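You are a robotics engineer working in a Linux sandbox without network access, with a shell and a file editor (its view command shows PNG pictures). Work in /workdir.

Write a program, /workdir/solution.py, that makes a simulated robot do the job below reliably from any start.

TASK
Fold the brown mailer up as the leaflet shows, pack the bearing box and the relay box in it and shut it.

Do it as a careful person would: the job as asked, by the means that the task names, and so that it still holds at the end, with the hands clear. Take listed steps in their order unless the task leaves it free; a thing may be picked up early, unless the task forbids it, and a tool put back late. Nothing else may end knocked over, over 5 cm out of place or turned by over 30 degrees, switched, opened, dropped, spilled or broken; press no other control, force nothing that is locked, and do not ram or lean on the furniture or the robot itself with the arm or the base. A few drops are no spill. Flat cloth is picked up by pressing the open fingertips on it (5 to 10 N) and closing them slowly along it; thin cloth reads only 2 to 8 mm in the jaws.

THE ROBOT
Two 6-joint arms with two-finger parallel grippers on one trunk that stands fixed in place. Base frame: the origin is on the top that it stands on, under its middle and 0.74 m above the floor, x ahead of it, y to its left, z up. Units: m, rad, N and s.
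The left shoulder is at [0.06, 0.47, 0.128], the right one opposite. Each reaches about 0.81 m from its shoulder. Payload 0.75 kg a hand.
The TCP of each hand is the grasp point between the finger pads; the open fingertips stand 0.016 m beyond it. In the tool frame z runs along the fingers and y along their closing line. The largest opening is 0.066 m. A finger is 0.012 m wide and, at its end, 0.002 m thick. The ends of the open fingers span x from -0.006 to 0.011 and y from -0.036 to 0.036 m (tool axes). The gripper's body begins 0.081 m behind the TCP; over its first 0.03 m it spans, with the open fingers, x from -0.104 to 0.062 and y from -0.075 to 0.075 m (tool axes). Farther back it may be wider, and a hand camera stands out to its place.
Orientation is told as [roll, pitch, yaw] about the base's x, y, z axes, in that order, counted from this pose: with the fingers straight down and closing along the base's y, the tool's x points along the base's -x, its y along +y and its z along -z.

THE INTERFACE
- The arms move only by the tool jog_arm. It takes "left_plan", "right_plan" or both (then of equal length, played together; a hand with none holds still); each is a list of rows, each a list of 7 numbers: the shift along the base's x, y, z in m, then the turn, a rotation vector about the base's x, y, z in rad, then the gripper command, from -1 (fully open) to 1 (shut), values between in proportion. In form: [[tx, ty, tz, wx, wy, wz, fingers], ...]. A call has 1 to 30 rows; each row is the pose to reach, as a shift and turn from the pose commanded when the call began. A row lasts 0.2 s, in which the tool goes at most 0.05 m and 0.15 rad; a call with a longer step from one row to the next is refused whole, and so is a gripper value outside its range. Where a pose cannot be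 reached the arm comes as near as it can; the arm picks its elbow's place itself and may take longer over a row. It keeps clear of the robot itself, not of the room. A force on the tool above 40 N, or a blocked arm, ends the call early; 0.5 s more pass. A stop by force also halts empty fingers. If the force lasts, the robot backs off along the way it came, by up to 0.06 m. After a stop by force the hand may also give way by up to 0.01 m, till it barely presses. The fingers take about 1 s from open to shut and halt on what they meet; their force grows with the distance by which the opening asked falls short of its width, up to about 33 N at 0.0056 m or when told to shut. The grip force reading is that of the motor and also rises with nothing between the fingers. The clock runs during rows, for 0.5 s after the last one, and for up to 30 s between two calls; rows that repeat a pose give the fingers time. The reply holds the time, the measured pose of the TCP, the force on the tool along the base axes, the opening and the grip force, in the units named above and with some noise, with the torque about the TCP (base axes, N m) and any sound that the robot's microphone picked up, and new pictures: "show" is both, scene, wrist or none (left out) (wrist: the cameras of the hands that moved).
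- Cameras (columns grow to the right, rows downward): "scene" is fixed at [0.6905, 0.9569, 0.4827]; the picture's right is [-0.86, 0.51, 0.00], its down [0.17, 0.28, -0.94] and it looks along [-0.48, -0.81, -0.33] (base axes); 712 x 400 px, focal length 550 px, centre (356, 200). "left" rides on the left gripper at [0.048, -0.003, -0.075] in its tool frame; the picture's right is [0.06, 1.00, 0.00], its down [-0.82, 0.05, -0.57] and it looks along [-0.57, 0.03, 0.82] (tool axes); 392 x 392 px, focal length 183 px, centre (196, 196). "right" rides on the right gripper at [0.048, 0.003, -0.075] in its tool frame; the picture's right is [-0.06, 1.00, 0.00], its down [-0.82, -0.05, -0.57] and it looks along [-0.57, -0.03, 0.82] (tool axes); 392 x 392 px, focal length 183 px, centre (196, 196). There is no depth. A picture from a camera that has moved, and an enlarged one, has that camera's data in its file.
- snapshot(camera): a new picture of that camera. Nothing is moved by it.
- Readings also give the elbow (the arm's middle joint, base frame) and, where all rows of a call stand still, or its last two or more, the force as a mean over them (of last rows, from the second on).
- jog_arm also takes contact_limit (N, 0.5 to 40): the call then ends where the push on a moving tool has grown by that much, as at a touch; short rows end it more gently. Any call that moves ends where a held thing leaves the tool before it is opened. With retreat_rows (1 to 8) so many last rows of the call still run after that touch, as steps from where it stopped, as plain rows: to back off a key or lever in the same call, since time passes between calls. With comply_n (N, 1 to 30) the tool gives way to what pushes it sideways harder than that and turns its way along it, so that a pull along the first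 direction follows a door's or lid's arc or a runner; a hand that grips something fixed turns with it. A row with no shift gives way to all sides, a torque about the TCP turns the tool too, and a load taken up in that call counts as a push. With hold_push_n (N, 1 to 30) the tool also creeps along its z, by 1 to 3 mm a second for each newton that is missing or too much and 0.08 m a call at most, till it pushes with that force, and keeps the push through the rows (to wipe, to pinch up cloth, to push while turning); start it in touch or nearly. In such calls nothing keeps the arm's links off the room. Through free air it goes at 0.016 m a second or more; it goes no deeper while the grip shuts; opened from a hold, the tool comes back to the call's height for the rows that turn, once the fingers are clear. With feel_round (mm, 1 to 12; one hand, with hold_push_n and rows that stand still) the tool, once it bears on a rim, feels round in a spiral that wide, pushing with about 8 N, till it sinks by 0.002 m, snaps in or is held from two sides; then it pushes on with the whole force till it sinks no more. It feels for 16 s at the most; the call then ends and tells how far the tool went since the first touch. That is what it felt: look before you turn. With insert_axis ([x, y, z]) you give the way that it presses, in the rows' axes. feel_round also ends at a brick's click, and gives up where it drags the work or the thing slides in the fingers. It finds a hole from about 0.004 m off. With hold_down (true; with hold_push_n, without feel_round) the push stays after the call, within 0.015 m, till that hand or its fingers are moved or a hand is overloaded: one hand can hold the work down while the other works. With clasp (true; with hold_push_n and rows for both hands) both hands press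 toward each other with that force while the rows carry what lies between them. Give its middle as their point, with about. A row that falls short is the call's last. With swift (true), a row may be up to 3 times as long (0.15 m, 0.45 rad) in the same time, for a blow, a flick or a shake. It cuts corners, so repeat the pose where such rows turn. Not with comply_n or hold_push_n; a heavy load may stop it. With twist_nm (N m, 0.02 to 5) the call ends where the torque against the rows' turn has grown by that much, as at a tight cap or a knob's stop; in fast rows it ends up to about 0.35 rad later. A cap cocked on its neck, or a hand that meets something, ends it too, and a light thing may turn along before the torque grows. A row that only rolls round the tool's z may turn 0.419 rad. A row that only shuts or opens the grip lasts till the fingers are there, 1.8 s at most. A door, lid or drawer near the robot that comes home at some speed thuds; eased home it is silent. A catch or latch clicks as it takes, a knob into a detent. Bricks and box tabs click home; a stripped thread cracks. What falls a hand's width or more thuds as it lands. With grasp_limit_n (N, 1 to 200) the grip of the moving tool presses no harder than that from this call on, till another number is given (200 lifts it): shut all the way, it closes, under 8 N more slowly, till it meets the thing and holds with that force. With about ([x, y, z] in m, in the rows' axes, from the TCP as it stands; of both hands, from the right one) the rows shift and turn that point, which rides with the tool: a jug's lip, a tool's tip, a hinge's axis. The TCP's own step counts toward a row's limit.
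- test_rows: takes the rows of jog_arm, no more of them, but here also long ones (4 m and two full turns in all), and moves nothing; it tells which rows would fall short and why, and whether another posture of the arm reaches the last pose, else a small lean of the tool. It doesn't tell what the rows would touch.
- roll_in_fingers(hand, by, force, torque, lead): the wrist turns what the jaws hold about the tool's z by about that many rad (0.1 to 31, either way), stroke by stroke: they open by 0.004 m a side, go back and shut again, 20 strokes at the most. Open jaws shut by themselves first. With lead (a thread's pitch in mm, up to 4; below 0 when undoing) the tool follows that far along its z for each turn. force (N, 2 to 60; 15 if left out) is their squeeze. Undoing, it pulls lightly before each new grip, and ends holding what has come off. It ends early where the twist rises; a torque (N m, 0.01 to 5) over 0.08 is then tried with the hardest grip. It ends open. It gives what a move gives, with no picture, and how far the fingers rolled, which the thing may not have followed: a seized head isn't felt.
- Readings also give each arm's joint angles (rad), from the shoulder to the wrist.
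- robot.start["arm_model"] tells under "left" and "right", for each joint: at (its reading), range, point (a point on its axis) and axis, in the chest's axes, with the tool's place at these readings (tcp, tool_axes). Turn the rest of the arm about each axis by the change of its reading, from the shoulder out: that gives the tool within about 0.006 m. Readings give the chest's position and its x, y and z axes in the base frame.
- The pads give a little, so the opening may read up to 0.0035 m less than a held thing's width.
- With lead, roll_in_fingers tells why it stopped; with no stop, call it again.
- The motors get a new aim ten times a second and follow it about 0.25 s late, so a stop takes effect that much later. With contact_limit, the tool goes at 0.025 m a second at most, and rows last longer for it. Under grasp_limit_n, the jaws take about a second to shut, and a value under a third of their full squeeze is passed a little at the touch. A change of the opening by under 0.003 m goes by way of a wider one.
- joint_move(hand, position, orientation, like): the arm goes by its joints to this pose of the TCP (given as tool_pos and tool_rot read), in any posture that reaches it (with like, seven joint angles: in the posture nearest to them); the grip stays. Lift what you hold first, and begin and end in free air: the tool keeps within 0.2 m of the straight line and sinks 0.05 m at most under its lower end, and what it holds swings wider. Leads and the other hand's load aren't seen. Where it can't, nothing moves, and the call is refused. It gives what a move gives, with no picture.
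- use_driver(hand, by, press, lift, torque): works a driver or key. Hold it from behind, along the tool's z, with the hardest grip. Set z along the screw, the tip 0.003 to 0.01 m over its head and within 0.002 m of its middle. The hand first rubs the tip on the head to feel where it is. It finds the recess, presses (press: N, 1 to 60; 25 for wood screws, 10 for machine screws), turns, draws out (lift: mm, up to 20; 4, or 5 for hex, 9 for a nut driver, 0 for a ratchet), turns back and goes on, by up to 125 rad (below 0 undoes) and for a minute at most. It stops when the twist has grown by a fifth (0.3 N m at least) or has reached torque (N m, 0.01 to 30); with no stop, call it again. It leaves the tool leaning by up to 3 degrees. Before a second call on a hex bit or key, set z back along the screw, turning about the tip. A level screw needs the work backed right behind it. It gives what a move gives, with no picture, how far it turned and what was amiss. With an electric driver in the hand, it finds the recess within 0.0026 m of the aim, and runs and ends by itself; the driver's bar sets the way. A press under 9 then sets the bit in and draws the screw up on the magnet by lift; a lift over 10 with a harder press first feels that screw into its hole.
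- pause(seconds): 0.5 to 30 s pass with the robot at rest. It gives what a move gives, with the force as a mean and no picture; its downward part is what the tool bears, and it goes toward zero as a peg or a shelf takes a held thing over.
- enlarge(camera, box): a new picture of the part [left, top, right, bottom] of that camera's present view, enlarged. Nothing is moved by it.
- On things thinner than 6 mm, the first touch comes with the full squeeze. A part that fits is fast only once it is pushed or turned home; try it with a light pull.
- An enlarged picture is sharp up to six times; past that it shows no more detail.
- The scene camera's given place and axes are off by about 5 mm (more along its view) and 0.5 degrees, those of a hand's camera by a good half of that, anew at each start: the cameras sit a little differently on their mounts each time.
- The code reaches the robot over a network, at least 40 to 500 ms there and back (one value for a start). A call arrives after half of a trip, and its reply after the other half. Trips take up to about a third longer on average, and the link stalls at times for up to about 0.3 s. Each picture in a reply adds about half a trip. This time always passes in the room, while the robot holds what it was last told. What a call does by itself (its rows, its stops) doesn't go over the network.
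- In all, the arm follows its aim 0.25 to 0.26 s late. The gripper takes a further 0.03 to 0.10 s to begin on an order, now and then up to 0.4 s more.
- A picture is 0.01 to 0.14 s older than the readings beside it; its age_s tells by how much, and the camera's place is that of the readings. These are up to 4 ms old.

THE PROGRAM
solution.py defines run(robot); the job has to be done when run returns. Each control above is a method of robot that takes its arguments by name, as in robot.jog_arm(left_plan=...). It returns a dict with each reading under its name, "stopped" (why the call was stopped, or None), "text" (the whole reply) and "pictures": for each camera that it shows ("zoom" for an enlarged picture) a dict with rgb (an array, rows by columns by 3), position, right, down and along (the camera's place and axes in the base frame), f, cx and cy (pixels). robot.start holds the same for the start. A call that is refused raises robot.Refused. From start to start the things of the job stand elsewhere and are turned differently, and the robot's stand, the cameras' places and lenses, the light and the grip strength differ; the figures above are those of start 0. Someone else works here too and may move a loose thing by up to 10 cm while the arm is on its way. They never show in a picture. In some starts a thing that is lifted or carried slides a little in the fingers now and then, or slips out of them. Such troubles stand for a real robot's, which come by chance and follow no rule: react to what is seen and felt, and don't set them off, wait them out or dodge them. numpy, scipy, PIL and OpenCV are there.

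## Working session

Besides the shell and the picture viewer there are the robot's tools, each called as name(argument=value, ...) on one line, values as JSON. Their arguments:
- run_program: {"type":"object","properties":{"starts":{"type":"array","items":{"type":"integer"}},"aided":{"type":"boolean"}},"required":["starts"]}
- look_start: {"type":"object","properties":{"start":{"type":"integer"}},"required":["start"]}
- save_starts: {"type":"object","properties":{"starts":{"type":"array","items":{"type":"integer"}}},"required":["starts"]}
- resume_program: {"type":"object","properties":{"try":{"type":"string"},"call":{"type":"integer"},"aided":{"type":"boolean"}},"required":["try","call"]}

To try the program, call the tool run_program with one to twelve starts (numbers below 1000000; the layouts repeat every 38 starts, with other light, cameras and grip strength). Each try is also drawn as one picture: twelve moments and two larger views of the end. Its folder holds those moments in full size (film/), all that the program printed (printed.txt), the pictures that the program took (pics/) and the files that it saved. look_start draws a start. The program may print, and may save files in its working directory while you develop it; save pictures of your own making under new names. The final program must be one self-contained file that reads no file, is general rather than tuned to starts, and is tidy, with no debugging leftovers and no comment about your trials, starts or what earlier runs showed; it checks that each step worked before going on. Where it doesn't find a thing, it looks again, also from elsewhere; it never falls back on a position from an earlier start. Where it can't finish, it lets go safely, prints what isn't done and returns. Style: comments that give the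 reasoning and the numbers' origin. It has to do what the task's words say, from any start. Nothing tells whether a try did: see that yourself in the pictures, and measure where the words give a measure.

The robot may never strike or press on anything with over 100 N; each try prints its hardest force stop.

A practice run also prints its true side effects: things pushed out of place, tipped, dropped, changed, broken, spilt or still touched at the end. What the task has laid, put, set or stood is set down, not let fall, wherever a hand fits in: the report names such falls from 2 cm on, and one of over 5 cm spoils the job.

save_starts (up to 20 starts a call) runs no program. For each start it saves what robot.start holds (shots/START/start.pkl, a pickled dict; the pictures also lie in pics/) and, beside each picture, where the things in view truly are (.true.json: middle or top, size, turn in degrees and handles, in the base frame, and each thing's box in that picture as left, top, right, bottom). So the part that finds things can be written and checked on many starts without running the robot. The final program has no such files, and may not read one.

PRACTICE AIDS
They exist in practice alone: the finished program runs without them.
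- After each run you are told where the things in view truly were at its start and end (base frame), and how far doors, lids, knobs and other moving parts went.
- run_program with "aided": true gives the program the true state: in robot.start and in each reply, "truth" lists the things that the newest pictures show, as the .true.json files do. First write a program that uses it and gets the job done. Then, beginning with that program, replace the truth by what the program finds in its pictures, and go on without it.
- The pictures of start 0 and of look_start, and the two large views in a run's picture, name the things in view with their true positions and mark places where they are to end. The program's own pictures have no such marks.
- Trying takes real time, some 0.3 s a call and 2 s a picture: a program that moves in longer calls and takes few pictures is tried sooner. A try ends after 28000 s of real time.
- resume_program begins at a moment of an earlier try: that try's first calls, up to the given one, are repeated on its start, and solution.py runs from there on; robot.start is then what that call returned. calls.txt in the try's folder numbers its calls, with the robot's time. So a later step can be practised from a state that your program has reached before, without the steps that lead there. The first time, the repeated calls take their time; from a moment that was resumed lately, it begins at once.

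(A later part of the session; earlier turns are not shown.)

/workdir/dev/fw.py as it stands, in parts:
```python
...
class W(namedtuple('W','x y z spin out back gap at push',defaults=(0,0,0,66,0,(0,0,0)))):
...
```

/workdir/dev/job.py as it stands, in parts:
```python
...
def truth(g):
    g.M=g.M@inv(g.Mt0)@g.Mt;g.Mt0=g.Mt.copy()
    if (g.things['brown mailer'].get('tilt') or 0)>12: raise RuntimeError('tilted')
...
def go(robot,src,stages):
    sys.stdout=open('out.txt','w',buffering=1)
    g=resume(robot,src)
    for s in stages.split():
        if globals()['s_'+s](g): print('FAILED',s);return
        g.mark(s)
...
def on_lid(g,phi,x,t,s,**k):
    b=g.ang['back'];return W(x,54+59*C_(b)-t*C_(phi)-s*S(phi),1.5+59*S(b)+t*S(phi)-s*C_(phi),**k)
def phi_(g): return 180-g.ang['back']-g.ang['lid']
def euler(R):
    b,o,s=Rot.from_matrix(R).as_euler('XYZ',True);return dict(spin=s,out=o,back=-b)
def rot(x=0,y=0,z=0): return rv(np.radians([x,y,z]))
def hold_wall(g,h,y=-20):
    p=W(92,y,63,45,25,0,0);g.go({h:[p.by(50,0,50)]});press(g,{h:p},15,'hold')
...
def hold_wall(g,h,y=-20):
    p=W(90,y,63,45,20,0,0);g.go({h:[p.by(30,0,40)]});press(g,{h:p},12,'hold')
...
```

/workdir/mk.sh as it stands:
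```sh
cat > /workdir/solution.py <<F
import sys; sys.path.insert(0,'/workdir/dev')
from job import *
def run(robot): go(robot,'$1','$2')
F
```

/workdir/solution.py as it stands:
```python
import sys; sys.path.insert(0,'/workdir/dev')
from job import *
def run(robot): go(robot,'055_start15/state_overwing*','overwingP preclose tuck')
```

```bash
cd /workdir && cat dev/job.py
```

```text
from fw import *
import sys
def truth(g):
    g.M=g.M@inv(g.Mt0)@g.Mt;g.Mt0=g.Mt.copy()
    if (g.things['brown mailer'].get('tilt') or 0)>12: raise RuntimeError('tilted')
def here(g,h,**k):
    x,y,z=g.where(h,(0,h.goal.at,0));return h.goal.but(x=x,y=y,z=z,**k)
NO=(0,0,0)
def press(g,goals,f,say=None):
    g.go({h:[p.by(dz=30),p.by(dz=8)] for h,p in goals.items()},free=.6)
    g.go({h:[p.by(dz=1),p.but(push=(0,0,-8))] for h,p in goals.items()},v=4)
    g.go({h:here(g,h,push=(0,0,-f)) for h in goals},say=say)
def unpress(g,hs,up=40):
    P={h:here(g,h,push=NO) for h in hs};g.go({h:[p,p.by(dz=up)] for h,p in P.items()})
def about_x(p,y0,a,turn=1):
    dy,dz=p.y-y0,p.z-1.5
    return p.but(y=y0+dy*C_(a)-dz*S(a),z=1.5+dy*S(a)+dz*C_(a),back=p.back-a*turn)
def carried(g,h,p,M):
    D=inv(g.M)@M;X=D[:3,:3]@[p.x*h.side,p.y,p.z]+D[:3,3]*1e3
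    return p.but(x=X[0]*h.side,y=X[1],spin=p.spin+h.side*np.degrees(logR(D[:3,:3])[2]))
def between(A,B,t): return pose(rv(logR(B[:3,:3]@A[:3,:3].T)*t)@A[:3,:3],A[:3,3]+t*(B[:3,3]-A[:3,3]))
def s_drag(g):
    hs=(g.P,g.N);truth(g)
    M1=pose(Rz(np.pi/2),[max(.21,g.M[0,3]+.01),0,0])
    press(g,{h:W(125,0,4,90,0,0,0) for h in hs},12,'press')
    g.go({h:[carried(g,h,h.goal,between(g.M,M1,t)) for t in np.linspace(.1,1,6)] for h in hs},v=10,say='drag',free=1)
    g.go({h:h.goal for h in hs},hold=1,say='drag')
    for h in hs: h.bias=np.zeros(3)
    unpress(g,hs);truth(g)
Crease=namedtuple('Crease','x y ux uy L')
FRONT=Crease(45,-54,0,-1,59.5);BEAR=Crease(89.9,79,1,0,50.8);INNER=Crease(159.1,0,1,0,58.4)
def at_crease(c,s,z,tilt,gap,at,pu=0,pz=0):
    return W(c.x+s*c.ux,c.y+s*c.uy,z,90*c.ux,tilt*c.ux,tilt*c.uy,gap,at,(pu*c.ux,pu*c.uy,pz))
def push_over(g,h,c,a0,top,dwell,lam=20,gap=40):
    d=(c.L*S(a0)-5)/C_(lam)
    def at(a,f=0,n=0):
        l=np.interp(a,[90,140],[lam,12])
        if a<=90-lam: return at_crease(c,c.L*C_(a)+1.5-d*S(lam),1.5+c.L*S(a)-d*C_(lam),l,gap,gap/2,-f*C_(a))
        return at_crease(c,(c.L-d)*C_(a)+1.5*S(a),1.5+(c.L-d)*S(a)-1.5*C_(a),l,gap,gap/2,-n*S(a),n*C_(a))
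    p=at(a0)
    g.go({h:p.by(12*c.ux,12*c.uy,30)},free=.7);g.go({h:p.by(12*c.ux,12*c.uy,0)},say='beside')
    g.go({h:[at(a,2.5) for a in np.linspace(a0,90-lam,6)]+[at(a) for a in np.linspace(90-lam,top,8)[1:]]+[at(top,n=5)]},v=8,say='over')
    g.call('pause',seconds=dwell);p=at(top/2)
    g.go({h:[at(a) for a in np.linspace(top,top/2,5)]+[p.by(8*c.ux,8*c.uy,0),p.by(8*c.ux,8*c.uy,40)]},say='off')
def front_grip(a,gap,x=45,r=34,lean=15,**k): return W(x,-54-r*C_(a),1.5+r*S(a),0,lean,a-90,gap,**k)
def front_ear(g,h):
    truth(g);w=g.ang['front']
    def at(a,gap,t=34,r=40): return W(89.9+r*C_(a),-54-t*C_(w)+r*S(a)*S(w),1.5+t*S(w)+r*S(a)*C_(w),a,12*C_(a),12*S(a)+w-90,gap)
    g.go({h:at(0,30,80)},free=.7);g.go({h:[at(0,30),at(0,0)]},hold=2,say='ear grip')
    g.go({h:[at(a,0) for a in range(10,161,10)]},w=.14,say='spun');g.call('pause',seconds=10);g.zoom((0,0,50),200)
    g.go({h:[at(a,0) for a in range(150,89,-10)]})
    g.go({h:[at(90,30),at(90,30,80)]},say='ear')
def s_earsP(g): return ears(g,g.P,g.N)
def s_earsN(g): return ears(g,g.N,g.P)
def go(robot,src,stages):
    sys.stdout=open('out.txt','w',buffering=1)
    g=resume(robot,src)
    for s in stages.split():
        if globals()['s_'+s](g): print('FAILED',s);return
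        g.mark(s)
def ear(a,lean,gap,d=0,r=26,t=36,**k):
    p=about_x(W(89.9,54+t,1.5+r,90,0,0,gap),54,a).but(back=lean,**k)
    return p.by(0,d*S(lean),d*C_(lean))
def s_seat(g,h=None):
    h=h or g.P;bk=-22
    g.go({h:here(g,h)},hold=5,say='light',grasp_limit_n=12)
    g.go({h:h.goal.by(dz=-3,push=(0,0,-20))},hold=3,say='slide')
    g.go({h:here(g,h,push=NO)},say='relax',grasp_limit_n=200)
    for i in range(2):
        g.go({h:[W(85,-3,35,90,0,bk,30),W(85,-3,80,90,0,bk,30),W(89,-3,80,90,0,bk,0)]},say='off');g.zoom((70,0,40),130)
        g.go({h:[W(88,-3,68,90,0,bk,0),W(88,-3,63,90,0,bk,0,0,(0,0,-18))]},v=3,hold=15,say='press top');g.zoom((70,0,40),130)
        g.go({h:[W(88,-3,66,90,0,bk,0),W(88,-3,75,90,0,bk,0),W(80,-3,75,90,8,bk,40)]},say='off')
        g.go({h:[W(79,-3,40,90,5,bk,38),W(84,-3,28,90,0,bk,28),W(90,-3,28,90,0,bk,0)]},v=5,hold=4,say='squeeze')
    g.go({h:[W(88,-3,30,90,0,bk,30),W(88,-3,90,90,0,bk,30),W(150,-3,110,90,0,bk,30)]},say='off');g.zoom((70,0,40),130)
def pinch_up(g,h,c,margin=4,f=13):
    for i in range(3):
        truth(g)
        press(g,{h:at_crease(c,c.L+margin-66,4,2.3,66,-33)},20)
        s=(h.goal.x-c.x)*c.ux+(h.goal.y-c.y)*c.uy;z=h.goal.z
        g.go({h:at_crease(c,s,z,2.3,46,margin/2-33,-2,-20)},hold=3,grasp_limit_n=7)
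        g.go({h:at_crease(c,s,z,-40,46,margin/2-31,0,-f)},w=.07,say='roll')
        ok=h.width>52.5
        g.go({h:h.goal.but(gap=66,at=-33)},grasp_limit_n=200)
        unpress(g,[h],30)
        if ok: return True
def s_front(g):
    B,A=g.P,g.N
    g.go({A:W(170,15,80,90,10,0,46),B:W(70,-50,60,0,0,0,66,-33)})
    if not pinch_up(g,B,FRONT,3,20): return True
    g.go({B:W(80,-100,70,0,22,-10,40),A:W(60,28,60,90,20,0,0)});truth(g);press(g,{A:W(60,28,4,90,20,0,0)},20,'hold')
    front_wall(g,B,A);unpress(g,[A],80)
def hold(g,h):
    g.go({h:W(125,15,80,90,10,0,0)});press(g,{h:W(125,15,4,90,10,0,0)},20,'hold')
def ears(g,B,A):
    truth(g);hold(g,A)
    g.go({B:W(150,0,80,90,0,0,66,-33)})
    if not pinch_up(g,B,INNER): return True
    if not pinch_up(g,B,BEAR): return True
    push_over(g,B,BEAR,20,172,.5);front_ear(g,B);unpress(g,[A],80)
def s_back(g):
    A,B=g.P,g.N;truth(g);w=g.ang['front']+2;x0=g.M[0,3]
    g.go({A:front_grip(w,30,r=85,lean=28),B:W(130,40,90,90,5,10,30)},free=.7)
    g.go({A:[front_grip(w,30,lean=28),front_grip(w,0,lean=28)]},hold=2,say='grip')
    def Mx(x): return pose(Rz(np.pi/2),[x,0,0])
    g.go({A:carried(g,A,front_grip(w,0,lean=28).by(dz=1),Mx(.327))},v=10,say='out');truth(g)
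    g.go({B:ear(0,30,30,45)},free=.7);g.go({B:[ear(0,30,30),ear(0,30,0)]},hold=2,say='grip')
    def at(a):
        M=Mx(np.interp(a,[0,30,45,70],[.327,.327,.29,.205]));f=4*S(a+35)
        return {B:carried(g,B,ear(a,30-a*2/3,0,push=(0,-f,0)),M),A:carried(g,A,front_grip(92,0,lean=28,push=(0,f,-3)),M)}
    for a in(30,60,90):
        L=[at(t) for t in np.linspace(a-25,a,6)];g.go({h:[l[h] for l in L] for h in(A,B)},v=10,say='raise')
    truth(g)
    g.go({B:ear(92,-30,0,push=(0,-3,-15)),A:here(g,A,push=(0,3,-3))},v=5,say='crank')
    g.go({B:here(g,B,push=(0,0,-15)),A:here(g,A,push=NO)},say='clamp')
    g.go({A:[A.goal.but(gap=36),A.goal.by(20,0,50,gap=36),W(170,-20,80,90,0,0,40)]},say='off');truth(g)
def s_scoop(g,h=None):
    h=h or g.P;truth(g);c=INNER._replace(y=-5);a0=18;lam=14;d=13;bk=-22
    x0,z0=c.x+c.L*C_(a0),1.5+c.L*S(a0);R=np.hypot(x0-93.3,z0-1.5);b0=np.degrees(np.arctan2(z0-1.5,x0-93.3))
    def at(b,R,f=0): return W(93.3+R*C_(b)+1.5-d*S(lam),c.y,1.5+R*S(b)-d*C_(lam),90,lam,max(bk,-b/2),40,20,(-f*C_(b),0,0))
    p=at(b0,R)
    g.go({h:p.by(12,0,30)},free=.7);g.go({h:p.by(12,0,0)},say='beside')
    g.go({h:[at(b0,R,2),at(15,R-4,2),at(25,R-6,2)]+[at(b,R-7,2) for b in range(35,106,10)]},v=8,say='arc')
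    g.call('pause',seconds=3)
    g.go({h:[at(b,R-5) for b in(95,85,75,65)]+[at(60,R+30)]},say='off');g.zoom((100,0,60),170)
def s_roll(g,h=None):
    h=h or g.P;truth(g);bk=-22
    def at(x,z,tilt,gap=None): return W(x,-3,z,90,tilt,bk,(97-x)/C_(tilt) if gap is None else gap,-((97-x)/C_(tilt) if gap is None else gap)/2)
    g.go({h:[at(185,130,14,10),at(180,75,14,10)]},free=.6)
    g.go({h:[at(150,75,14,30),at(85,80,14,45),at(72,74,14,45)]},v=10,say='in');g.zoom((70,0,40),130)
    g.go({h:[at(52,63,14)]},v=5,say='in')
    g.go({h:[at(52,50,10),at(60,35,5)]},v=5,say='down');g.zoom((70,0,40),130)
    g.go({h:[at(72,29,0),at(80,28,0)]},v=3,say='down')
    g.go({h:W(90,-3,28,90,0,bk,0)},hold=4,say='squeeze');g.zoom((70,0,40),130)
def front_wall(g,B,A,a0=17,lam=30,M=140):
    c=FRONT._replace(x=32);d=(c.L*S(a0)-5)/C_(lam)
    def at(a,k=1): return at_crease(c,c.L*C_(a)+1.5-d*S(lam),1.5+c.L*S(a)-d*C_(lam),lam,36,18,-k*(M/c.L*S(a)+1.2*C_(a))).but(out=20)
    def both(L,**k): g.go({B:L,A:[A.goal.but(push=(0,-p.push[1],-20)) for p in L]},v=50,**k)
    G=lambda a,gap=0,**k:front_grip(a,gap,x=32,**{'lean':0,'r':40,**k})
    p=at(a0,0)
    g.go({B:p.by(0,-14,30)},free=.7);g.go({B:p.by(0,-14,0)},say='beside')
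    both([p.by(0,-6),p,at(a0,.5)]+[at(a) for a in np.linspace(a0,60,7)]+[G(60,30,lean=20,at=13,push=(0,2.5,0)),G(60,20,lean=20,at=8,push=(0,2.5,0))],say='arc')
    both([G(60,10,lean=20,at=3,push=(0,1,0)),G(60,lean=20)],hold=3,say='grip')
    p=here(g,A,push=NO);g.go({A:[p,p.by(dz=30),W(170,15,80,90,10,0,0)]})
    g.go({B:[G(a) for a in np.linspace(70,138,8)]+[G(143,push=(0,0,-10))]},say='over')
    for a,f in((146,18),(149,26),(154,26),(160,26)):
        g.go({B:G(147,push=(0,0,-f)).but(back=a-90)},hold=3,say='over %d %d'%(a,f));print(g.ang['front'],g.r[B.k+'_moment'])
    g.zoom((0,-20,30),150)
    g.call('pause',seconds=20);g.say('held',[B])
    g.go({B:[G(140,push=(0,0,-3))]+[G(a) for a in np.linspace(135,90,6)]})
    g.go({B:[G(90,30),G(90,30,r=80)]},say='off');g.call('pause',seconds=3);g.say('rest');print(g.ang['front'])
def s_lidback(g):
    h=g.P;truth(g)
    def at(a,r=90): return W(50,54+r*S(a)-7,60+r*C_(a),90,10,-35,0)
    g.go({h:[W(120,0,150,90,10,-35,0),at(-12)]},free=.6)
    g.go({h:[at(a) for a in(0,10,20,30,35)]},v=10,hold=5,say='lid back')
    g.go({h:[at(-12),W(150,-10,150,90,10,-20,30)]},say='off')
def s_roll(g,h=None):
    h=h or g.P;truth(g);bk=-15
    def at(x,z,tilt,gap=None): return W(x,-3,z,90,tilt,bk,(97-x)/C_(tilt) if gap is None else gap,-((97-x)/C_(tilt) if gap is None else gap)/2)
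    g.go({h:[at(185,130,25,10),at(180,75,25,10)]},free=.6)
    g.go({h:[at(150,75,25,20),at(95,78,25,20)]},v=10,say='in')
    for x,z,t,gap in((85,77,25,20),(78,73,20,25),(74,66,14,30),(70,60,14,None),(62,50,12,None)):
        g.go({h:at(x,z,t,gap)},v=5,hold=2,say='in')
    g.zoom((70,0,40),130)
    for x,z,t in((60,38,5),(70,31,0),(78,28,0),(83,28,0)):
        g.go({h:at(x,z,t)},v=4,hold=2,say='down')
    g.zoom((70,0,40),130)
def tell(g): print('     ',{k:g.ang[k] for k in('outer+','top+','inner+')})
def s_t1(g):
    h=g.P;bk=-15;truth(g)
    g.go({h:[W(80,-3,35,90,0,bk,40),W(80,-3,80,90,0,bk,40),W(89,-3,80,90,0,bk,0)]},say='off')
    g.go({h:W(130,0,110,90,10,bk,0)},say='off',free=.7);g.zoom((90,-50,55),30);tell(g)
    g.go({h:[W(87,10,75,90,0,bk,0)]},free=.7)
    for f in(5,10,15,20,25):
        g.go({h:[W(87,10,66,90,0,bk,0,0,(0,0,-f))]},v=3,hold=8,say='press top %d'%f);tell(g)
    g.zoom((90,-50,55),30)
    g.call('pause',seconds=10);g.say('held',[h]);tell(g)
def s_roll(g,h=None):
    h=h or g.P;truth(g);bk=-15
    def at(x,z,tilt,gap=None,push=NO): return W(x,8,z,90,tilt,bk,(97-x)/C_(tilt) if gap is None else gap,-((97-x)/C_(tilt) if gap is None else gap)/2,push)
    g.go({h:[at(185,130,25,0),at(180,75,25,0)]},free=.6)
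    g.go({h:[at(150,72,25,0),at(95,74,25,0)]},v=10,say='in')
    for x,z,t in((87,73,20),(82,69,15),(80,64,10),(80,59,5),(80,55,5),(80,52,5)):
        g.go({h:at(x,z,t,0,(-1,0,-4))},v=5,hold=2,say='in')
    g.zoom((70,0,40),100);g.call('pause',seconds=8);g.say('held',[h])
def s_t1(g):
    h=g.P;bk=-15;g.zoom((88,-50,55),30)
    def at(x,z,tilt,gap=None,push=NO): return W(x,3,z,90,tilt,bk,(97-x)/C_(tilt) if gap is None else gap,-((97-x)/C_(tilt) if gap is None else gap)/2,push)
    g.go({h:[at(70,60,10,0),at(62,66,10,0),at(60,66,10,38)]},v=10,say='open')
    g.go({h:[at(60,45,10),at(62,25,5)]},v=6,say='down')
    for x in(68,74,79,83): g.go({h:at(x,20,0)},v=4,hold=2,say='close');tell(g)
    g.go({h:W(90,3,20,90,0,bk,0)},hold=4,say='squeeze');tell(g)
    g.go({h:[W(85,3,25,90,0,bk,30),W(85,3,80,90,0,bk,30),W(130,0,110,90,10,bk,0)]},say='off');tell(g);g.zoom((88,-50,55),30)
def s_roll(g,h=None):
    h=h or g.P;truth(g);bk=-15
    def at(x,z,tilt,gap=None,push=NO):
        gap=(97-x)/C_(tilt) if gap is None else gap
        return W(x,6,z,90,tilt,bk,gap,-gap/2,push)
    g.go({h:[at(185,130,25,32),at(180,78,25,32)]},free=.6)
    g.go({h:[at(150,74,25,32),at(95,74,25,32)]},v=10,say='in')
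    g.go({h:[at(x,z,t,32,(-1,0,-4)) for x,z,t in((87,73,20),(82,69,15),(78,62,10),(75,54,5))]},v=3,hold=2,say='over')
    for x,z in((74,44),(73,32),(72,20)): g.go({h:at(x,z,0,32,(0,0,-4))},v=4,hold=1,say='down')
    for x in(72,76,79,82,84): g.go({h:at(x,18,0)},v=4,hold=2,say='close')
    g.go({h:W(90,6,18,90,0,bk,0)},hold=4,say='squeeze');tell(g)
    g.go({h:W(90,6,10,90,0,bk,0,0,(0,0,-15))},v=2,hold=4,say='slide',grasp_limit_n=8);tell(g)
    g.go({h:here(g,h,push=NO)},grasp_limit_n=200)
    g.go({h:[W(88,6,20,90,0,bk,30),W(85,3,80,90,0,bk,30),W(130,0,110,90,10,bk,0)]},say='off');tell(g);g.zoom((88,-50,55),30)
def s_top(g,h=None):
    h=h or g.P;truth(g)
    def at(x,z,tilt,push=NO): return W(x,6,z,30,tilt,-12,0,0,push)
    g.go({h:[at(185,130,25),at(180,78,25)]},free=.6)
    g.go({h:[at(150,74,25),at(99,74,25)]},v=10,say='in')
    g.go({h:[at(90,72,15),at(87,68,5,(-1,0,-4))]},v=3,hold=2,say='over')
    for f in(12,18,24): g.go({h:at(86,63,5,(-2,0,-f))},v=3,hold=5,say='press %d'%f)
    g.call('pause',seconds=10);g.say('held',[h])
    g.go({h:[at(87,68,5),at(92,76,15),at(120,90,25),at(150,130,25)]},v=10,say='off')
def s_roll(g,h=None):
    h=h or g.P;truth(g);bk=-15
    def at(x,z,tilt,gap=None,push=NO):
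        gap=(97-x)/C_(tilt) if gap is None else gap
        return W(x,6,z,90,tilt,bk,gap,-gap/2,push)
    g.go({h:[at(185,130,25,32),at(180,78,25,32)]},free=.6)
    g.go({h:[at(150,74,25,32),at(95,72,25,32)]},v=10,say='in')
    g.go({h:[at(x,z,t,32,(-1,0,-4)) for x,z,t in((87,71,20),(82,68,15),(78,62,10),(75,54,5))]},v=3,hold=2,say='over')
    for x,z in((72,20),): g.go({h:at(x,z,0,32,(0,0,-2))},v=6,hold=1,say='down')
    for x in(76,80,84): g.go({h:at(x,18,0)},v=4,hold=2,say='close')
    g.go({h:W(90,6,18,90,0,bk,0)},hold=4,say='squeeze');tell(g)
    g.go({h:W(90,6,10,90,0,bk,0,0,(0,0,-15))},v=2,hold=4,say='slide',grasp_limit_n=8);tell(g)
    g.go({h:here(g,h,push=NO)},grasp_limit_n=200)
    g.go({h:[W(88,6,20,90,0,bk,30),W(85,3,80,90,0,bk,30),W(130,0,110,90,10,bk,0)]},say='off');tell(g)
def s_ease(g):
    h=g.N;truth(g);p=here(g,h,push=(0,0,-4))
    for d in(0,1,2,2.5,3,3.5,4,4.5,5):
        g.go({h:p.by(dz=d)},hold=1,say='ease %s'%d);print(g.ang['back'])
        if g.where(h)[2]>p.z+1.2: break
def s_roll(g,h=None):
    h=h or g.P;truth(g);bk=-15
    def at(x,z,tilt,gap=None,push=NO):
        gap=(97-x)/C_(tilt) if gap is None else gap
        return W(x,16,z,90,tilt,bk,gap,-gap/2,push)
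    g.go({h:[at(185,130,25,32),at(180,78,25,32)]},free=.6)
    g.go({h:[at(150,74,25,32),at(95,72,25,32)]},v=10,say='in')
    g.go({h:[at(x,z,t,32,(-1,0,-4)) for x,z,t in((87,72,20),(83,69,15),(81,64,10))]},v=3,hold=2,say='over')
    s_ease(g)
    g.go({h:[at(x,z,t,32,(-1,0,-4)) for x,z,t in((80,60,10),(78,54,5))]},v=3,hold=2,say='over')
    for x,z in((74,35),(72,20),): g.go({h:at(x,z,0,32,(0,0,-2))},v=6,hold=1,say='down')
    for x in(76,80,84): g.go({h:at(x,18,0)},v=4,hold=2,say='close')
    g.go({h:W(90,16,18,90,0,bk,0)},hold=4,say='squeeze');tell(g)
    g.go({h:W(90,16,10,90,0,bk,0,0,(0,0,-15))},v=2,hold=4,say='slide',grasp_limit_n=8);tell(g)
    g.go({h:here(g,h,push=NO)},grasp_limit_n=200)
    g.go({h:[W(88,16,20,90,0,bk,30),W(85,3,80,90,0,bk,30),W(130,0,110,90,10,bk,0)]},say='off');tell(g)
def s_roll(g,h=None):
    h=h or g.P;truth(g);bk=-15;y=10
    def at(x,z,tilt,gap=None,push=NO):
        gap=(97-x)/C_(tilt) if gap is None else gap
        return W(x,y,z,90,tilt,bk,gap,-gap/2,push)
    g.go({h:[at(180,130,20,32),at(175,78,20,32)]},free=.6)
    g.go({h:[at(150,74,25,32),at(95,72,25,32)]},v=10,say='in')
    g.go({h:[at(x,z,t,32,(-1,0,-4)) for x,z,t in((87,72,20),(83,69,15),(81,64,10))]},v=3,hold=2,say='over')
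    g.go({h:[at(x,z,t,32,(-1,0,-4)) for x,z,t in((80,60,10),(78,54,5))]},v=3,hold=2,say='over')
    g.go({h:[at(x,z,0,32,(0,0,-2)) for x,z in((74,35),(72,22))]},v=6,hold=1,say='down')
    g.go({h:[at(76,21,0),at(84,21,0)]},v=3,hold=2,say='close')
    g.go({h:W(90,y,21,90,0,bk,0)},hold=4,say='squeeze')
    g.go({h:W(90,y,12,90,0,bk,0,0,(0,0,-12))},v=2,hold=4,say='slide',grasp_limit_n=8)
    g.go({h:here(g,h,push=NO,gap=26)});g.go({h:h.goal},grasp_limit_n=200)
    g.go({h:[W(88,3,80,90,0,bk,26),W(130,0,110,90,10,bk,0)]},say='off')
def s_sideN(g):
    A,B=g.P,g.N;truth(g)
    g.go({A:W(62,5,100,90,20,-15,0)});press(g,{A:W(62,5,5,90,15,-15,0)},18,'hold')
    p=here(g,B,push=NO)
    g.go({B:[p,p.but(gap=20),p.by(0,-25,55,gap=20),W(170,-10,90,90,0,0,40)]},say='let go')
    s_scoop(g,B);s_roll(g,B);unpress(g,[A],90);g.go({A:W(170,0,110,90,10,-15,0)},say='away');g.zoom((0,20,100),230)
def s_pack(g):
    for h,name,x,wd in((g.N,'bearing box',30,48),(g.P,'relay box',33,36)):
        truth(g);t=g.things[name];X=(inv(g.M)@[*t['centre'],1])[:3]*1e3
        yaw=(t['yaw']-np.degrees(logR(g.M[:3,:3])[2]))*h.side
        sp=(yaw+45)%90-45 if wd==48 else (yaw+90)%180-90
        p=W(X[0]*h.side,X[1],3,sp,0,0,66);print(name,t,p)
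        g.go({h:[W(240,-10,110,90,0,0,66),W(250,170,110,90,0,0,66),W(250,p.y,100,p.spin,0,0,66),p.by(dz=35)]},free=.7);g.go({h:[p,p.but(gap=0)]},v=12,hold=3,say='grip')
        g.go({h:[p.by(dz=30,gap=0),W(250,p.y,60,p.spin,0,0,0),W(250,170,60,90,0,0,0),W(240,-10,95,90,0,0,0),W(x,-8,90,90,0,0,0)]},free=.7,say='over')
        g.go({h:[W(x,-5,20,90,0,0,0)]},v=12);g.go({h:[W(x,-5,5,90,0,0,0)]},v=4,say='down')
        h.gap=wd;g.go({h:W(x,-5,6,90,0,0,wd+9)},hold=2);g.go({h:[W(x,-8,90,90,0,0,wd+9),W(170,-10,110,45,10,0,30)]},say='off')
    g.zoom((0,20,100),230)
def on_lid(g,phi,x,t,s,**k):
    b=g.ang['back'];return W(x,54+59*C_(b)-t*C_(phi)-s*S(phi),1.5+59*S(b)+t*S(phi)-s*C_(phi),**k)
def phi_(g): return 180-g.ang['back']-g.ang['lid']
def euler(R):
    b,o,s=Rot.from_matrix(R).as_euler('XYZ',True);return dict(spin=s,out=o,back=-b)
def rot(x=0,y=0,z=0): return rv(np.radians([x,y,z]))
def hold_wall(g,h,y=-20):
    p=W(92,y,63,45,25,0,0);g.go({h:[p.by(50,0,50)]});press(g,{h:p},15,'hold')
def unhold(g,h):
    p=here(g,h,push=NO);g.go({h:[p,p.by(5,0,15),W(170,-20,110,45,20,0,30)]})
def wing(g,h,o):
    truth(g);hold_wall(g,o);truth(g);phi=phi_(g)
    def at(a,gap,d=0,lean=35):
        s=32+d*S(lean);return on_lid(g,phi,82.3+s*C_(a),70+d*C_(lean),s*S(a),gap=gap,**euler(rot(x=90-phi)@rot(z=-a)@rot(y=lean)))
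    g.go({h:[at(0,36,45).by(40,-30,0),at(0,36,45)]},free=.7);g.go({h:[at(0,36),at(0,0)]},hold=2,say='wing grip')
    g.go({h:[at(a,0) for a in range(10,101,10)]},hold=15,say='spun');g.zoom((0,20,100),230)
    g.go({h:[at(a,0) for a in range(90,49,-10)]+[at(50,24),at(50,24,50),W(190,-20,150,0,20,0,30)]},say='wing');unhold(g,o)
def s_wings(g): wing(g,g.P,g.N);wing(g,g.N,g.P)
def s_flap(g):
    h,o=g.P,g.N;truth(g);hold_wall(g,o);truth(g);p0=phi_(g)
    def at(a,gap,r=36):
        phi=p0+a*.15;d=phi-a
        return on_lid(g,phi,35,105+r*C_(a),r*S(a),gap=gap,spin=0,out=25,back=d-90)
    g.go({h:[at(0,36,80).by(120,-30,0),at(0,36,80)]},free=.7);g.go({h:[at(0,36),at(0,0)]},hold=2,say='flap grip')
    g.go({h:[at(a,0) for a in range(10,111,10)]},hold=25,say='turned');g.zoom((0,20,100),230)
    g.go({h:[at(a,0) for a in range(100,59,-10)]+[at(60,24),at(60,24,80),at(60,24,80).by(130,-20,0)]},say='flap');unhold(g,o)
def s_clasp(g):
    hs=(g.P,g.N);truth(g);p0=phi_(g)
    def at(phi,d=0,f=0,fz=0): return on_lid(g,phi,88.4+d,74,17,gap=26,push=(-f,0,-fz),**euler(rot(x=90-phi)@rot(z=-3)@rot(y=38)))
    g.go({h:[W(165,20,140,0,15,0,26),at(p0,45).but(out=25)] for h in hs},free=.7,say='beside')
    g.go({h:[at(p0,22),at(p0,0,2),at(p0,0,7)] for h in hs},v=5,hold=2,say='clasp');g.zoom((0,20,100),230)
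    for a in(90,70,50,30):
        g.go({h:[at(p,0,7,1.5) for p in np.linspace(p0,a,5)[1:]] for h in hs},v=8,say='close');p0=a
    g.zoom((0,20,70),200);g.call('pause',seconds=10)
    g.go({h:[at(30,0,0),at(30,25),W(170,-20,110,45,15,0,30)] for h in hs},say='off');g.call('pause',seconds=3);g.say('rest');g.zoom((0,20,70),200)
def s_tuck(g):
    h,o=g.P,g.N;truth(g)
    p=W(91,-20,63,45,25,0,0);g.go({o:[p.by(40,0,40)]});press(g,{o:p},12,'hold');truth(g);p0=phi_(g);f0=g.ang['flap']
    def at(phi,f,n=0,r=35,F=0):
        return on_lid(g,phi,30,105+r*C_(f)+(3+n)*S(f),r*S(f)-(3+n)*C_(f),gap=34,at=17,spin=0,out=10,back=-52,push=(0,F*S(f-phi),-F*C_(f-phi)))
    g.go({h:[at(p0,f0,40).by(100),at(p0,f0,15)]},free=.7)
    for f in(f0,75,95,112): g.go({h:at(np.interp(f,[f0,112],[p0,36]),f,F=3.5*(f-f0)/(112-f0))},v=4,hold=1,say='fold')
    g.zoom((0,20,70),200)
    for p in(30,24,19): g.go({h:at(p,112-(36-p)*.5,F=3)},v=4,hold=1,say='in')
    g.zoom((0,20,70),200)
    g.go({h:[at(19,100,10),at(19,100,25).by(dz=15),W(20,-70,140,0,10,-20,0),W(20,-35,125,0,10,0,0)]},say='off')
    g.go({h:[W(20,-38,64,0,10,0,0),W(20,-38,62,0,10,0,0,0,(0,0,-6))]},v=5,hold=2,say='shut');g.call('pause',seconds=10)
    g.go({h:[W(20,-38,90,0,10,0,0),W(170,-20,110,45,15,0,30)]},say='off');unhold(g,o);g.call('pause',seconds=10);g.say('rest');g.zoom((0,20,70),200)
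def hold_wall(g,h,y=-20):
    p=W(90,y,63,45,20,0,0);g.go({h:[p.by(30,0,40)]});press(g,{h:p},12,'hold')
def unhold(g,h):
    p=here(g,h,push=NO);g.go({h:[p,p.by(5,0,15),W(155,-25,110,45,15,0,30)]})
def s_overwing(g):
    h,o=g.N,g.P;truth(g);hold_wall(g,o);truth(g);p0=phi_(g)
    def at(x,gap=44,s=-5,out=45): return on_lid(g,p0,x,66,s,gap=gap,at=-gap/2,**euler(rot(x=90-p0)@rot(y=out)))
    g.go({h:[W(160,20,130,0,10,0,44),at(135,out=22)]},free=.7,say='beside')
    g.go({h:[at(110,out=35),at(85)]},v=5,say='in');g.go({h:[at(52,out=60)]},v=5,say='in');g.zoom((0,20,100),230)
    g.go({h:at(52,0,1.5,60)},hold=10,say='pinch');g.zoom((0,20,100),230)
    g.go({h:[at(52,out=60),at(85),at(135,out=22),W(155,-25,110,45,15,0,30)]},say='off');unhold(g,o)
def s_clasp(g):
    h,o=g.P,g.N;truth(g);hold_wall(g,o);truth(g);p0=phi_(g)
    def at(phi,x=81,out=42,f=0,s=-3): return on_lid(g,phi,x,68,s,gap=40,at=-20,push=(0,-f*S(phi),-f*C_(phi)),**euler(rot(x=90-phi)@rot(z=6)@rot(y=out)))
    g.go({h:[W(160,20,130,0,10,0,40),at(p0,132,22,s=-6)]},free=.7,say='beside')
    g.go({h:[at(p0,105,35,s=-6),at(p0,s=-6)]},v=5,hold=2,say='in');g.zoom((0,20,100),230)
    for a in(85,70,55,38):
        g.go({h:[at(p,f=1.5) for p in np.linspace(p0,a,4)[1:]]},v=8,say='close');p0=a
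    g.zoom((0,20,70),200);g.call('pause',seconds=10)
    g.go({h:[at(40,s=-6),at(40,115,s=-8),W(155,-25,130,10,15,-20,30)]},say='off');g.call('pause',seconds=3);g.say('rest');g.zoom((0,20,70),200)
def s_tuck(g):
    h,o=g.P,g.N;truth(g);p0=phi_(g);f0=g.ang['flap']
    def at(phi,f,n=0,r=35,F=0):
        return on_lid(g,phi,30,105+r*C_(f)+(3+n)*S(f),r*S(f)-(3+n)*C_(f),gap=34,at=17,spin=0,out=10,back=-52,push=(0,F*S(f-phi),-F*C_(f-phi)))
    g.go({h:[at(p0,f0,40).by(100),at(p0,f0,15)]},free=.7)
    for f in(f0,75,95,112): g.go({h:at(np.interp(f,[f0,112],[p0,36]),f,F=3.5*(f-f0)/(112-f0))},v=4,hold=1,say='fold')
    g.zoom((0,20,70),200)
    for p in(30,24,19): g.go({h:at(p,112-(36-p)*.5,F=3)},v=4,hold=1,say='in')
    g.zoom((0,20,70),200)
    g.go({h:[at(19,100,10),at(19,100,25).by(dz=15),W(20,-70,140,0,10,-20,0),W(20,-35,125,0,10,0,0)]},say='off')
    g.go({h:[W(20,-38,64,0,10,0,0),W(20,-38,62,0,10,0,0,0,(0,0,-6))]},v=5,hold=2,say='shut');g.call('pause',seconds=10)
    g.go({h:[W(20,-38,90,0,10,0,0),W(155,-20,110,45,15,0,30)]},say='off');unhold(g,o);g.call('pause',seconds=10);g.say('rest');g.zoom((0,20,70),200)
def hold_wall(g,h,y=-8):
    p=W(90,y,63,45,20,0,0);g.go({h:[p.by(30,0,40)]});press(g,{h:p},12);g.go({h:here(g,h,push=(-4,0,-18))},say='hold')
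def s_overwingP(g):
    h,o=g.P,g.N;truth(g);hold_wall(g,o);truth(g);p0=phi_(g)
    def at(x,gap=44,s=-5,out=45): return on_lid(g,p0,x,66,s,gap=gap,at=-gap/2,**euler(rot(x=90-p0)@rot(y=out)))
    g.go({h:[W(160,20,130,0,10,0,44),at(135,out=22)]},free=.7,say='beside')
    g.go({h:[at(110,out=35),at(85),at(52,out=60)]},v=5,say='in')
    g.go({h:at(52,0,1.5,60)},hold=2,say='pinch')
    g.go({h:[at(52,out=60),at(85),at(135,out=22),W(150,130,150,0,10,12,0)]},say='off')
def s_preclose(g):
    h=g.P;truth(g);p0=phi_(g)
    def at(phi,s=-4,f=0,t=93): return on_lid(g,phi,25,t,s,gap=0,spin=0,out=15,back=np.interp(phi,[40,100],[0,12]),push=(0,-f*S(phi),-f*C_(phi)))
    g.go({h:[at(p0,-30).by(110),at(p0,-26)]},free=.7,say='behind')
    for a in(85,70,50,30,15):
        g.go({h:[at(p,f=1.5) for p in np.linspace(p0,a,4)[1:]]},v=8,say='close');p0=a
    g.zoom((0,20,70),200);g.call('pause',seconds=10)
    g.go({h:[at(30),at(50),at(55,-20)]},v=10,say='off');g.call('pause',seconds=2);g.say('rest');g.zoom((0,20,70),200)
def s_tuck(g):
    h,o=g.P,g.N;truth(g);p0=phi_(g);f0=g.ang['flap']
    def at(phi,f,n=0,F=0,r=34,t=93):
        dt,ds=105-t+r*C_(f)+2*S(f),r*S(f)-2*C_(f)+2;gap=np.hypot(dt,ds)
        return on_lid(g,phi,25,t,-2-n,gap=gap,at=-gap/2,spin=0,out=12,back=phi-np.degrees(np.arctan2(ds,dt)),push=(0,F,0))
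    g.go({h:[at(p0,f0,15)]},free=.7)
    g.go({h:at(p0,f0)},v=4,say='on')
    for f in(75,95,112): g.go({h:at(np.interp(f,[f0,112],[p0,36]),f)},v=4,w=.08,hold=1,say='fold')
    g.zoom((0,20,70),200)
    for p in(30,25,21): g.go({h:at(p,112-(36-p)*.5)},v=4,hold=1,say='in')
    g.zoom((0,20,70),200)
    g.go({h:[at(20,80),at(15,50),at(5,20),at(0,10)]},v=4,say='down');g.go({h:h.goal.but(push=(0,0,-5))},say='shut');g.call('pause',seconds=10)
    g.go({h:[at(0,10,30),W(155,-20,110,45,15,0,30)]},say='off');unhold(g,o);g.call('pause',seconds=10);g.say('rest');g.zoom((0,20,70),200)
def hold_wall(g,h,y=-8):
    p=W(89.5,y,63,90,44,0,0);g.go({h:[p.by(30,0,40,out=30)]});press(g,{h:p},12);g.go({h:here(g,h,push=(-4,0,-18))},say='hold')
```

```bash
cd /workdir && cat >> dev/job.py <<'E'
def s_overwingP(g):
    h,o=g.P,g.N;truth(g);hold_wall(g,o);truth(g);p0=phi_(g)
    def at(x,gap=42,s=-5,out=45): return on_lid(g,p0,x,66,s,gap=gap,at=-gap/2,**euler(rot(x=90-p0)@rot(y=out)))
    g.go({h:[W(160,20,130,0,10,0,44),at(135,out=22)]},free=.7,say='beside')
    g.go({h:[at(110,out=35),at(85)]},v=5,say='in');g.go({h:[at(62,36,out=55)]},v=5,say='in');g.go({h:[at(48,26,out=60)]},v=4,say='in')
    g.go({h:at(50,0,1.5,60)},hold=6,say='pinch');ok=h.width<12
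    g.go({h:[at(52,out=60),at(85),at(135,out=22),W(150,130,150,0,10,12,0)]},say='off')
    return not ok
E
sh mk.sh '055_start15/state_overwing*' 'overwingP preclose tuck'; cat dev/blank.py dev/kin.py; cat runs/057*/out.txt
```

```text
from kin import *
import cv2
from scipy.ndimage import map_coordinates
from scipy.optimize import least_squares
TH=3.
def mir(h): return h+[(-x,y) for x,y in h[::-1]]
PAN={'floor':(None,None,None,mir([(93.3,-54),(93.3,54)])),
 'front':('floor',(0,-54),(-1,0),mir([(4,-103.2),(8,-106),(11,-113.5),(90.5,-113.5),(90.5,-54)])),
 'back':('floor',(0,54),(1,0),mir([(90.5,54),(90.5,113)])),
 'lid':('back',(0,113),(1,0),mir([(83,113),(83,218.5)])),
 'flap':('lid',(0,218),(1,0),mir([(78,218),(78,249),(76.5,257),(72,264.5),(65,269.5),(56,271.5)]))}
for s,n in((1,'+'),(-1,'-')):
    f=lambda P:[(s*x,y) for x,y in P][::s]
    PAN['fear'+n]=('front',(s*89.9,0),(0,-s),f([(90,-57.5),(90,-111.5),(116,-110),(140.7,-96),(140.7,-61.5),(136.7,-57.5)]))
    PAN['bear'+n]=('back',(s*89.9,0),(0,-s),f([(90,57.5),(136.7,57.5),(140.7,61.5),(140.7,95.5),(116,109.5),(90,111)]))
    PAN['wing'+n]=('lid',(s*82.3,0),(0,-s),f([(82.3,116),(90,117),(101,121.8),(112,130.5),(123,144),(133,160),(133,194),(82.3,212)]))
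    PAN['outer'+n]=('floor',(s*93.3,0),(0,-s),f([(93.3,-54.5),(102,-55.7),(153,-55.7),(153,55.7),(102,55.7),(93.3,54.5)]))
    PAN['top'+n]=('outer'+n,(s*152.3,0),(0,-s),f([(152.3,-51.8),(159.1,-51.5),(159.1,51.5),(152.3,51.8)]))
    PAN['inner'+n]=('top'+n,(s*159.1,0),(0,-s),f([(159.1,-51.5),(217.5,-48.6),(217.5,48.6),(159.1,51.5)]))
SLOTS=[[(sx*87.3+a,sy*28.5+b) for a,b in[(-2.25,-11.4),(-2.25,11.4),(2.25,11.4),(2.25,-11.4)]] for sx in(1,-1) for sy in(1,-1)]
def inside(p):
    return any(cv2.pointPolygonTest(np.float32(v[3]),(float(p[0]),float(p[1])),False)>=0 for v in PAN.values())
def outline(step=5):
    P=[];N=[];W=[]
    for n,poly in [(n,v[3]) for n,v in PAN.items()]+[('slot',s) for s in SLOTS]:
        poly=np.array(poly,float)
        for a,b in zip(poly,np.roll(poly,-1,0)):
            L=np.linalg.norm(b-a);t=(b-a)/L;nn=np.array([t[1],-t[0]]);k=int(L//step)
            for u in (np.arange(k)+.5)/max(k,1):
                p=a+(b-a)*u
                if n.startswith('inner') and abs(p[0])>217 and 16<abs(p[1])<41: continue
                if n=='slot' or not(inside(p+nn*1) or inside(p+nn*4)): P.append(p);N.append(nn);W.append(n)
    return np.array(P),np.array(N),np.array(W)
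def campose(p): return pose(Rot.from_matrix(np.array([p['right'],p['down'],p['along']]).T).as_matrix(),p['position'])
def project(p,C,X):
    d=(X-C[:3,3])@C[:3,:3]
    return d[...,:2]/np.maximum(d[...,2:],1e-3)*p['f']+[p['cx']-.5,p['cy']-.5]
def sample(im,uv):
    return cv2.remap(im,uv[...,0].astype(np.float32),uv[...,1].astype(np.float32),cv2.INTER_LINEAR,borderMode=cv2.BORDER_CONSTANT,borderValue=0)
OP,ON,OW=outline(4)
def cardness(rgb):
    f=cv2.GaussianBlur(rgb.astype(np.float32),(0,0),.7)+4
    return np.log(f[...,0]/f[...,1]),f
def edges(p,C,X,Xn,w,thr):
    c,f=cardness(p['rgb']); im=p['rgb'].astype(np.float32)
    uv=project(p,C,X);t=project(p,C,X+np.cross(Xn,[0,0,1])*1e-3)-uv;t/=np.linalg.norm(t,axis=1)[:,None]+1e-9
    n=np.c_[t[:,1],-t[:,0]]; n*=np.sign(((project(p,C,X+Xn*1e-3)-uv)*n).sum(1))[:,None]
    s=np.arange(-w-3,w+3.01,.25); S=uv[:,None]+n[:,None]*s[None,:,None]
    cc=sample(c,S); col=sample(im,S)
    card=(cc>thr)&(col[...,0]>60); out=[]
    for i in range(len(X)):
        tr=np.nonzero(card[i,12:-13]&~card[i,13:-12])[0]+12
        tr=[j for j in tr if card[i,j-12:j].all() and col[i,j+12].sum()>170]
        if not tr: continue
        j=min(tr,key=lambda j:abs(s[j]))
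        d=np.linalg.norm(col[i,j-12:j+9]-col[i,j-12:j-8].mean(0),axis=1); h=d.max()*.5
        k=np.argmax(d>h)
        if k<1 or h<8: continue
        out.append((i,s[j-12+k-1]+.25*(h-d[k-1])/(d[k]-d[k-1])))
    I=np.array([o[0] for o in out],int);o=np.array([o[1] for o in out])
    return I,uv[I]+n[I]*o[:,None],n[I]
def fitcam(p,M,C0):
    X=np.c_[OP,np.full(len(OP),TH)]*1e-3@M[:3,:3].T+M[:3,3]; Xn=np.c_[ON,0*ON[:,0]]@M[:3,:3].T
    c,f=cardness(p['rgb']); thr=np.percentile(c[f[...,0]>70],85)-.11
    C=C0.copy()
    for w in(25,20,12,8,5,3,3):
        I,U,n=edges(p,C,X,Xn,w,thr)
        mk=lambda x:pose(rv(x[3:])@C[:3,:3],C[:3,3]+x[:3])
        fn=lambda x:((project(p,mk(x),X[I])-U)*n).sum(1)
        r=least_squares(fn,np.zeros(6),loss='cauchy',f_scale=w/8,x_scale=[.001]*3+[.005]*3); e=r.fun;C=mk(r.x)
    return C,I,U,n,e,X
import numpy as np
from scipy.spatial.transform import Rotation as Rot
DOWN=np.diag([-1.,1.,-1.])
def rv(v): return Rot.from_rotvec(v).as_matrix()
def logR(R): return Rot.from_matrix(R).as_rotvec()
def Rz(a): return rv([0,0,a])
def pose(R,p):
    T=np.eye(4);T[:3,:3]=R;T[:3,3]=p;return T
def inv(T):
    return pose(T[:3,:3].T,-T[:3,:3].T@T[:3,3])
def read_pose(r,s):
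    return pose(Rot.from_euler('xyz',r[s+'_tool_rot']).as_matrix()@DOWN,r[s+'_tool_pos'])
J6=[0,1,3,4,5,6]
def read_q(r,s): return np.array(r[s+'_joint angles'])[J6]
class Chain:
    def __init__(s,start,side):
        m=start['arm_model'][side]
        C=np.array(start['chest axes']).T; c=np.array(start['chest position'])
        s.q0=np.array(m['at'])[J6]; s.range=np.array(m['range'])[J6]
        s.pt=np.array(m['point'])[J6]@C.T+c
        s.ax=np.array(m['axis'])[J6]@C.T; s.ax/=np.linalg.norm(s.ax,axis=1)[:,None]
        s.T0=pose(Rot.from_matrix(C@np.array(m['tool_axes']).T).as_matrix(),C@m['tcp']+c)
    def fk(s,q,full=False):
        T=np.eye(4);P=[];A=[];Ts=[]
        for i in range(6):
            P.append(T[:3,:3]@s.pt[i]+T[:3,3]);A.append(T[:3,:3]@s.ax[i])
            R=rv(s.ax[i]*(q[i]-s.q0[i])); T=T@pose(R,s.pt[i]-R@s.pt[i]);Ts.append(T)
        T=T@s.T0
        return (T,np.array(P),np.array(A)) if full else T
    def jac(s,q):
        T,P,A=s.fk(q,True)
        return T,np.vstack([np.cross(A,T[:3,3]-P).T,A.T])
    def ik(s,G,q):
        q=np.array(q,float)
        for _ in range(60):
            T,J=s.jac(q); e=np.r_[G[:3,3]-T[:3,3],logR(G[:3,:3]@T[:3,:3].T)]
            if np.abs(e).max()<1e-6: break
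            d=np.linalg.solve(J.T@J+1e-6*np.eye(6),J.T@e); q+=d*min(1,.4/np.abs(d).max())
        return q
254 hold -[88.1 -8.3 62.4] aim[89 -8 62] F[10  2 27] w0 |  | M [ 1 -1] 0 t0
255 beside +[135.6  88.3 119.5] aim[135  88 120] F[ 7 -5 -2] w44 |  | M [0 0] 0 t0
256 in +[ 51.9  85.9 120.2] aim[ 52  88 120] F[-2 -1  4] w46 | lid=-16 wing+=116 | M [0 1] 0 t0
257 pinch +[ 48.4  78.1 127.9] aim[ 52  82 123] F[ 5 -7  4] w44 | wing+=120 | M [4 7] 4 t0
258 off +[151.1 129.9 150.2] aim[150 130 150] F[ 9 -6 -4] w0 | lid=-9 wing+=61 | M [5 7] 3 t0
MARK overwingP 259 567.2
260 behind +[ 26.  110.1 143.1] aim[ 25 112 142] F[12 -6 -4] w0 |  | M [0 0] 0 t0
261 close +[ 23.8  55.6 149.8] aim[ 25  57 153] F[-15   7   1] w0 | lid=13 | M [0 0] 0 t0
262 close +[ 24.5  33.4 146.8] aim[ 25  33 149] F[-16   5   2] w0 | back=87 lid=18 | M [0 0] 0 t0
263 close +[ 23.9  15.4 140. ] aim[ 25  -1 134] F[-9  8  9] w0 | back=90 inner+=84 lid=26 top+=95 | M [0 0] 0 t0
264 close +[ 23.8 -16.7 112.1] aim[ 25 -25 110] F[-1  4  9] w0 | wing+=57 | M [ -2 -40] -25 t0
265 close +[ 24.8 -22.3  88.7] aim[ 25 -36  88] F[0 4 9] w0 | lid=25 | M [ -8 -55] -35 t0
268 off +[ 23.8  15.8 147.3] aim[ 25  16 148] F[ 0 -1 -6] w0 | lid=9 | M [ -9 -58] -37 t0
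269 rest |  | M [ -9 -58] -37 t0
MARK preclose 271 595.8
273 on +[ 23.5  37.9 153.6] aim[ 25  37 152] F[ 9  7 -2] w44 |  | M [0 0] 0 t0
274 fold +[ 24.2  16.  149.2] aim[ 25  15 146] F[ 9  9 -3] w42 | flap=72 lid=23 | M [0 0] 0 t0
275 fold +[ 21.6   1.5 144.8] aim[ 25  -6 132] F[13 19  5] w41 | flap=105 lid=26 wing+=53 | M [ 1 -7] -4 t0
```

resume_program(try="055_start15", call=249, aided=true)

```text
start 15: the program ran to its end; ended at 642 s after 42 calls; force stops 0; side effects: none; picture: runs/058_start15/film.png
truly, at the start (base frame, m): brown mailer middle [0.168, -0.023, 0.002], turned 90.0 degrees; bearing box middle [0.031, -0.185, 0.008], turned 96.0 degrees; brown mailer inside top [0.164, -0.023, 0.003], turned 90.0 degrees; relay box middle [0.049, 0.185, 0.009], turned -166.0 degrees; brown mailer right front ear middle [0.25, 0.09, 0.002], turned to -0.0 degrees (shut 90.0, open 0.0); brown mailer front wall middle [0.251, -0.023, 0.002], turned to 0.0 degrees (shut 90.0, open 0.0); brown mailer left front ear middle [0.249, -0.137, 0.002], turned to -0.0 degrees (shut 90.0, open 0.0); brown mailer right outer wall middle [0.168, 0.1, 0.002], turned to -0.0 degrees (shut 90.0, open 0.0); brown mailer right wall top middle [0.168, 0.133, 0.002], turned to 0.0 degrees (shut 90.0, open 0.0); brown mailer left inner wall middle [0.167, -0.211, 0.002], turned to 0.0 degrees (shut 90.0, open 0.0); brown mailer right inner wall middle [0.168, 0.165, 0.002], turned to 0.0 degrees (shut 90.0, open 0.0); brown mailer left wall top middle [0.167, -0.179, 0.002], turned to 0.0 degrees (shut 90.0, open 0.0); brown mailer left outer wall middle [0.167, -0.146, 0.002], turned to -0.0 degrees (shut 90.0, open 0.0); brown mailer right back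 ear middle [0.086, 0.091, 0.002], turned to 0.0 degrees (shut 90.0, open 0.0); brown mailer back wall middle [0.084, -0.023, 0.002], turned to -0.0 degrees (shut 90.0, open 0.0); brown mailer left back ear middle [0.085, -0.137, 0.002], turned to 0.0 degrees (shut 90.0, open 0.0)
truly, at the end (base frame, m): brown mailer middle [0.217, 0.027, 0.002], turned 108.0 degrees; bearing box middle [0.017, -0.183, 0.008], turned 98.0 degrees; brown mailer inside top [0.213, 0.026, 0.003], turned 108.0 degrees; relay box middle [0.209, 0.056, 0.012], turned -162.0 degrees; brown mailer right lid wing middle [0.191, 0.103, 0.075], turned to 93.9 degrees (shut 90.0, open 0.0); brown mailer right wall top middle [0.189, 0.113, 0.061], turned to 87.2 degrees (shut 90.0, open 0.0); brown mailer left lid wing middle [0.241, -0.049, 0.075], turned to 95.8 degrees (shut 90.0, open 0.0); brown mailer left wall top middle [0.245, -0.059, 0.061], turned to 83.0 degrees (shut 90.0, open 0.0); brown mailer right outer wall middle [0.188, 0.116, 0.031], turned to 89.5 degrees (shut 90.0, open 0.0); brown mailer right front ear middle [0.218, 0.122, 0.03], turned to 89.5 degrees (shut 90.0, open 0.0); brown mailer right inner wall middle [0.19, 0.109, 0.032], turned to 92.1 degrees (shut 90.0, open 0.0); brown mailer left front ear middle [0.275, -0.049, 0.03], turned to 89.5 degrees (shut 90.0, open 0.0); brown mailer left outer wall middle [0.246, -0.062, 0.031], turned to 89.5 degrees (shut 90.0, open 0.0); brown mailer left inner wall middle [0.244, -0.055, 0.032], turned to 96.2 degrees (shut 90.0, open 0.0); brown mailer right back ear middle [0.159, 0.103, 0.03], turned to 89.5 degrees (shut 90.0, open 0.0); brown mailer left back ear middle [0.216, -0.068, 0.03], turned to 89.5 degrees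 (shut 90.0, open 0.0)
truly, parts that move: brown mailer right front ear turns from 90 (shut) to 0 (open) degrees: -0 at the start, -0 to 89.5 on the way, 89.5 at the end; brown mailer front wall turns from 90 (shut) to 0 (open) degrees: 0 at the start, 0 to 88.3 on the way, 88.3 at the end; brown mailer left front ear turns from 90 (shut) to 0 (open) degrees: -0 at the start, -0 to 91.1 on the way, 89.5 at the end; brown mailer right outer wall turns from 90 (shut) to 0 (open) degrees: -0 at the start, -0 to 89.5 on the way, 89.5 at the end; brown mailer right wall top turns from 90 (shut) to 0 (open) degrees: 0 at the start, 0 to 87.3 on the way, 87.2 at the end; brown mailer left inner wall turns from 90 (shut) to 0 (open) degrees: 0 at the start, 0 to 97.2 on the way, 96.2 at the end; brown mailer right inner wall turns from 90 (shut) to 0 (open) degrees: 0 at the start, 0 to 92.1 on the way, 92.1 at the end; brown mailer left wall top turns from 90 (shut) to 0 (open) degrees: 0 at the start, 0 to 83 on the way, 83 at the end
```

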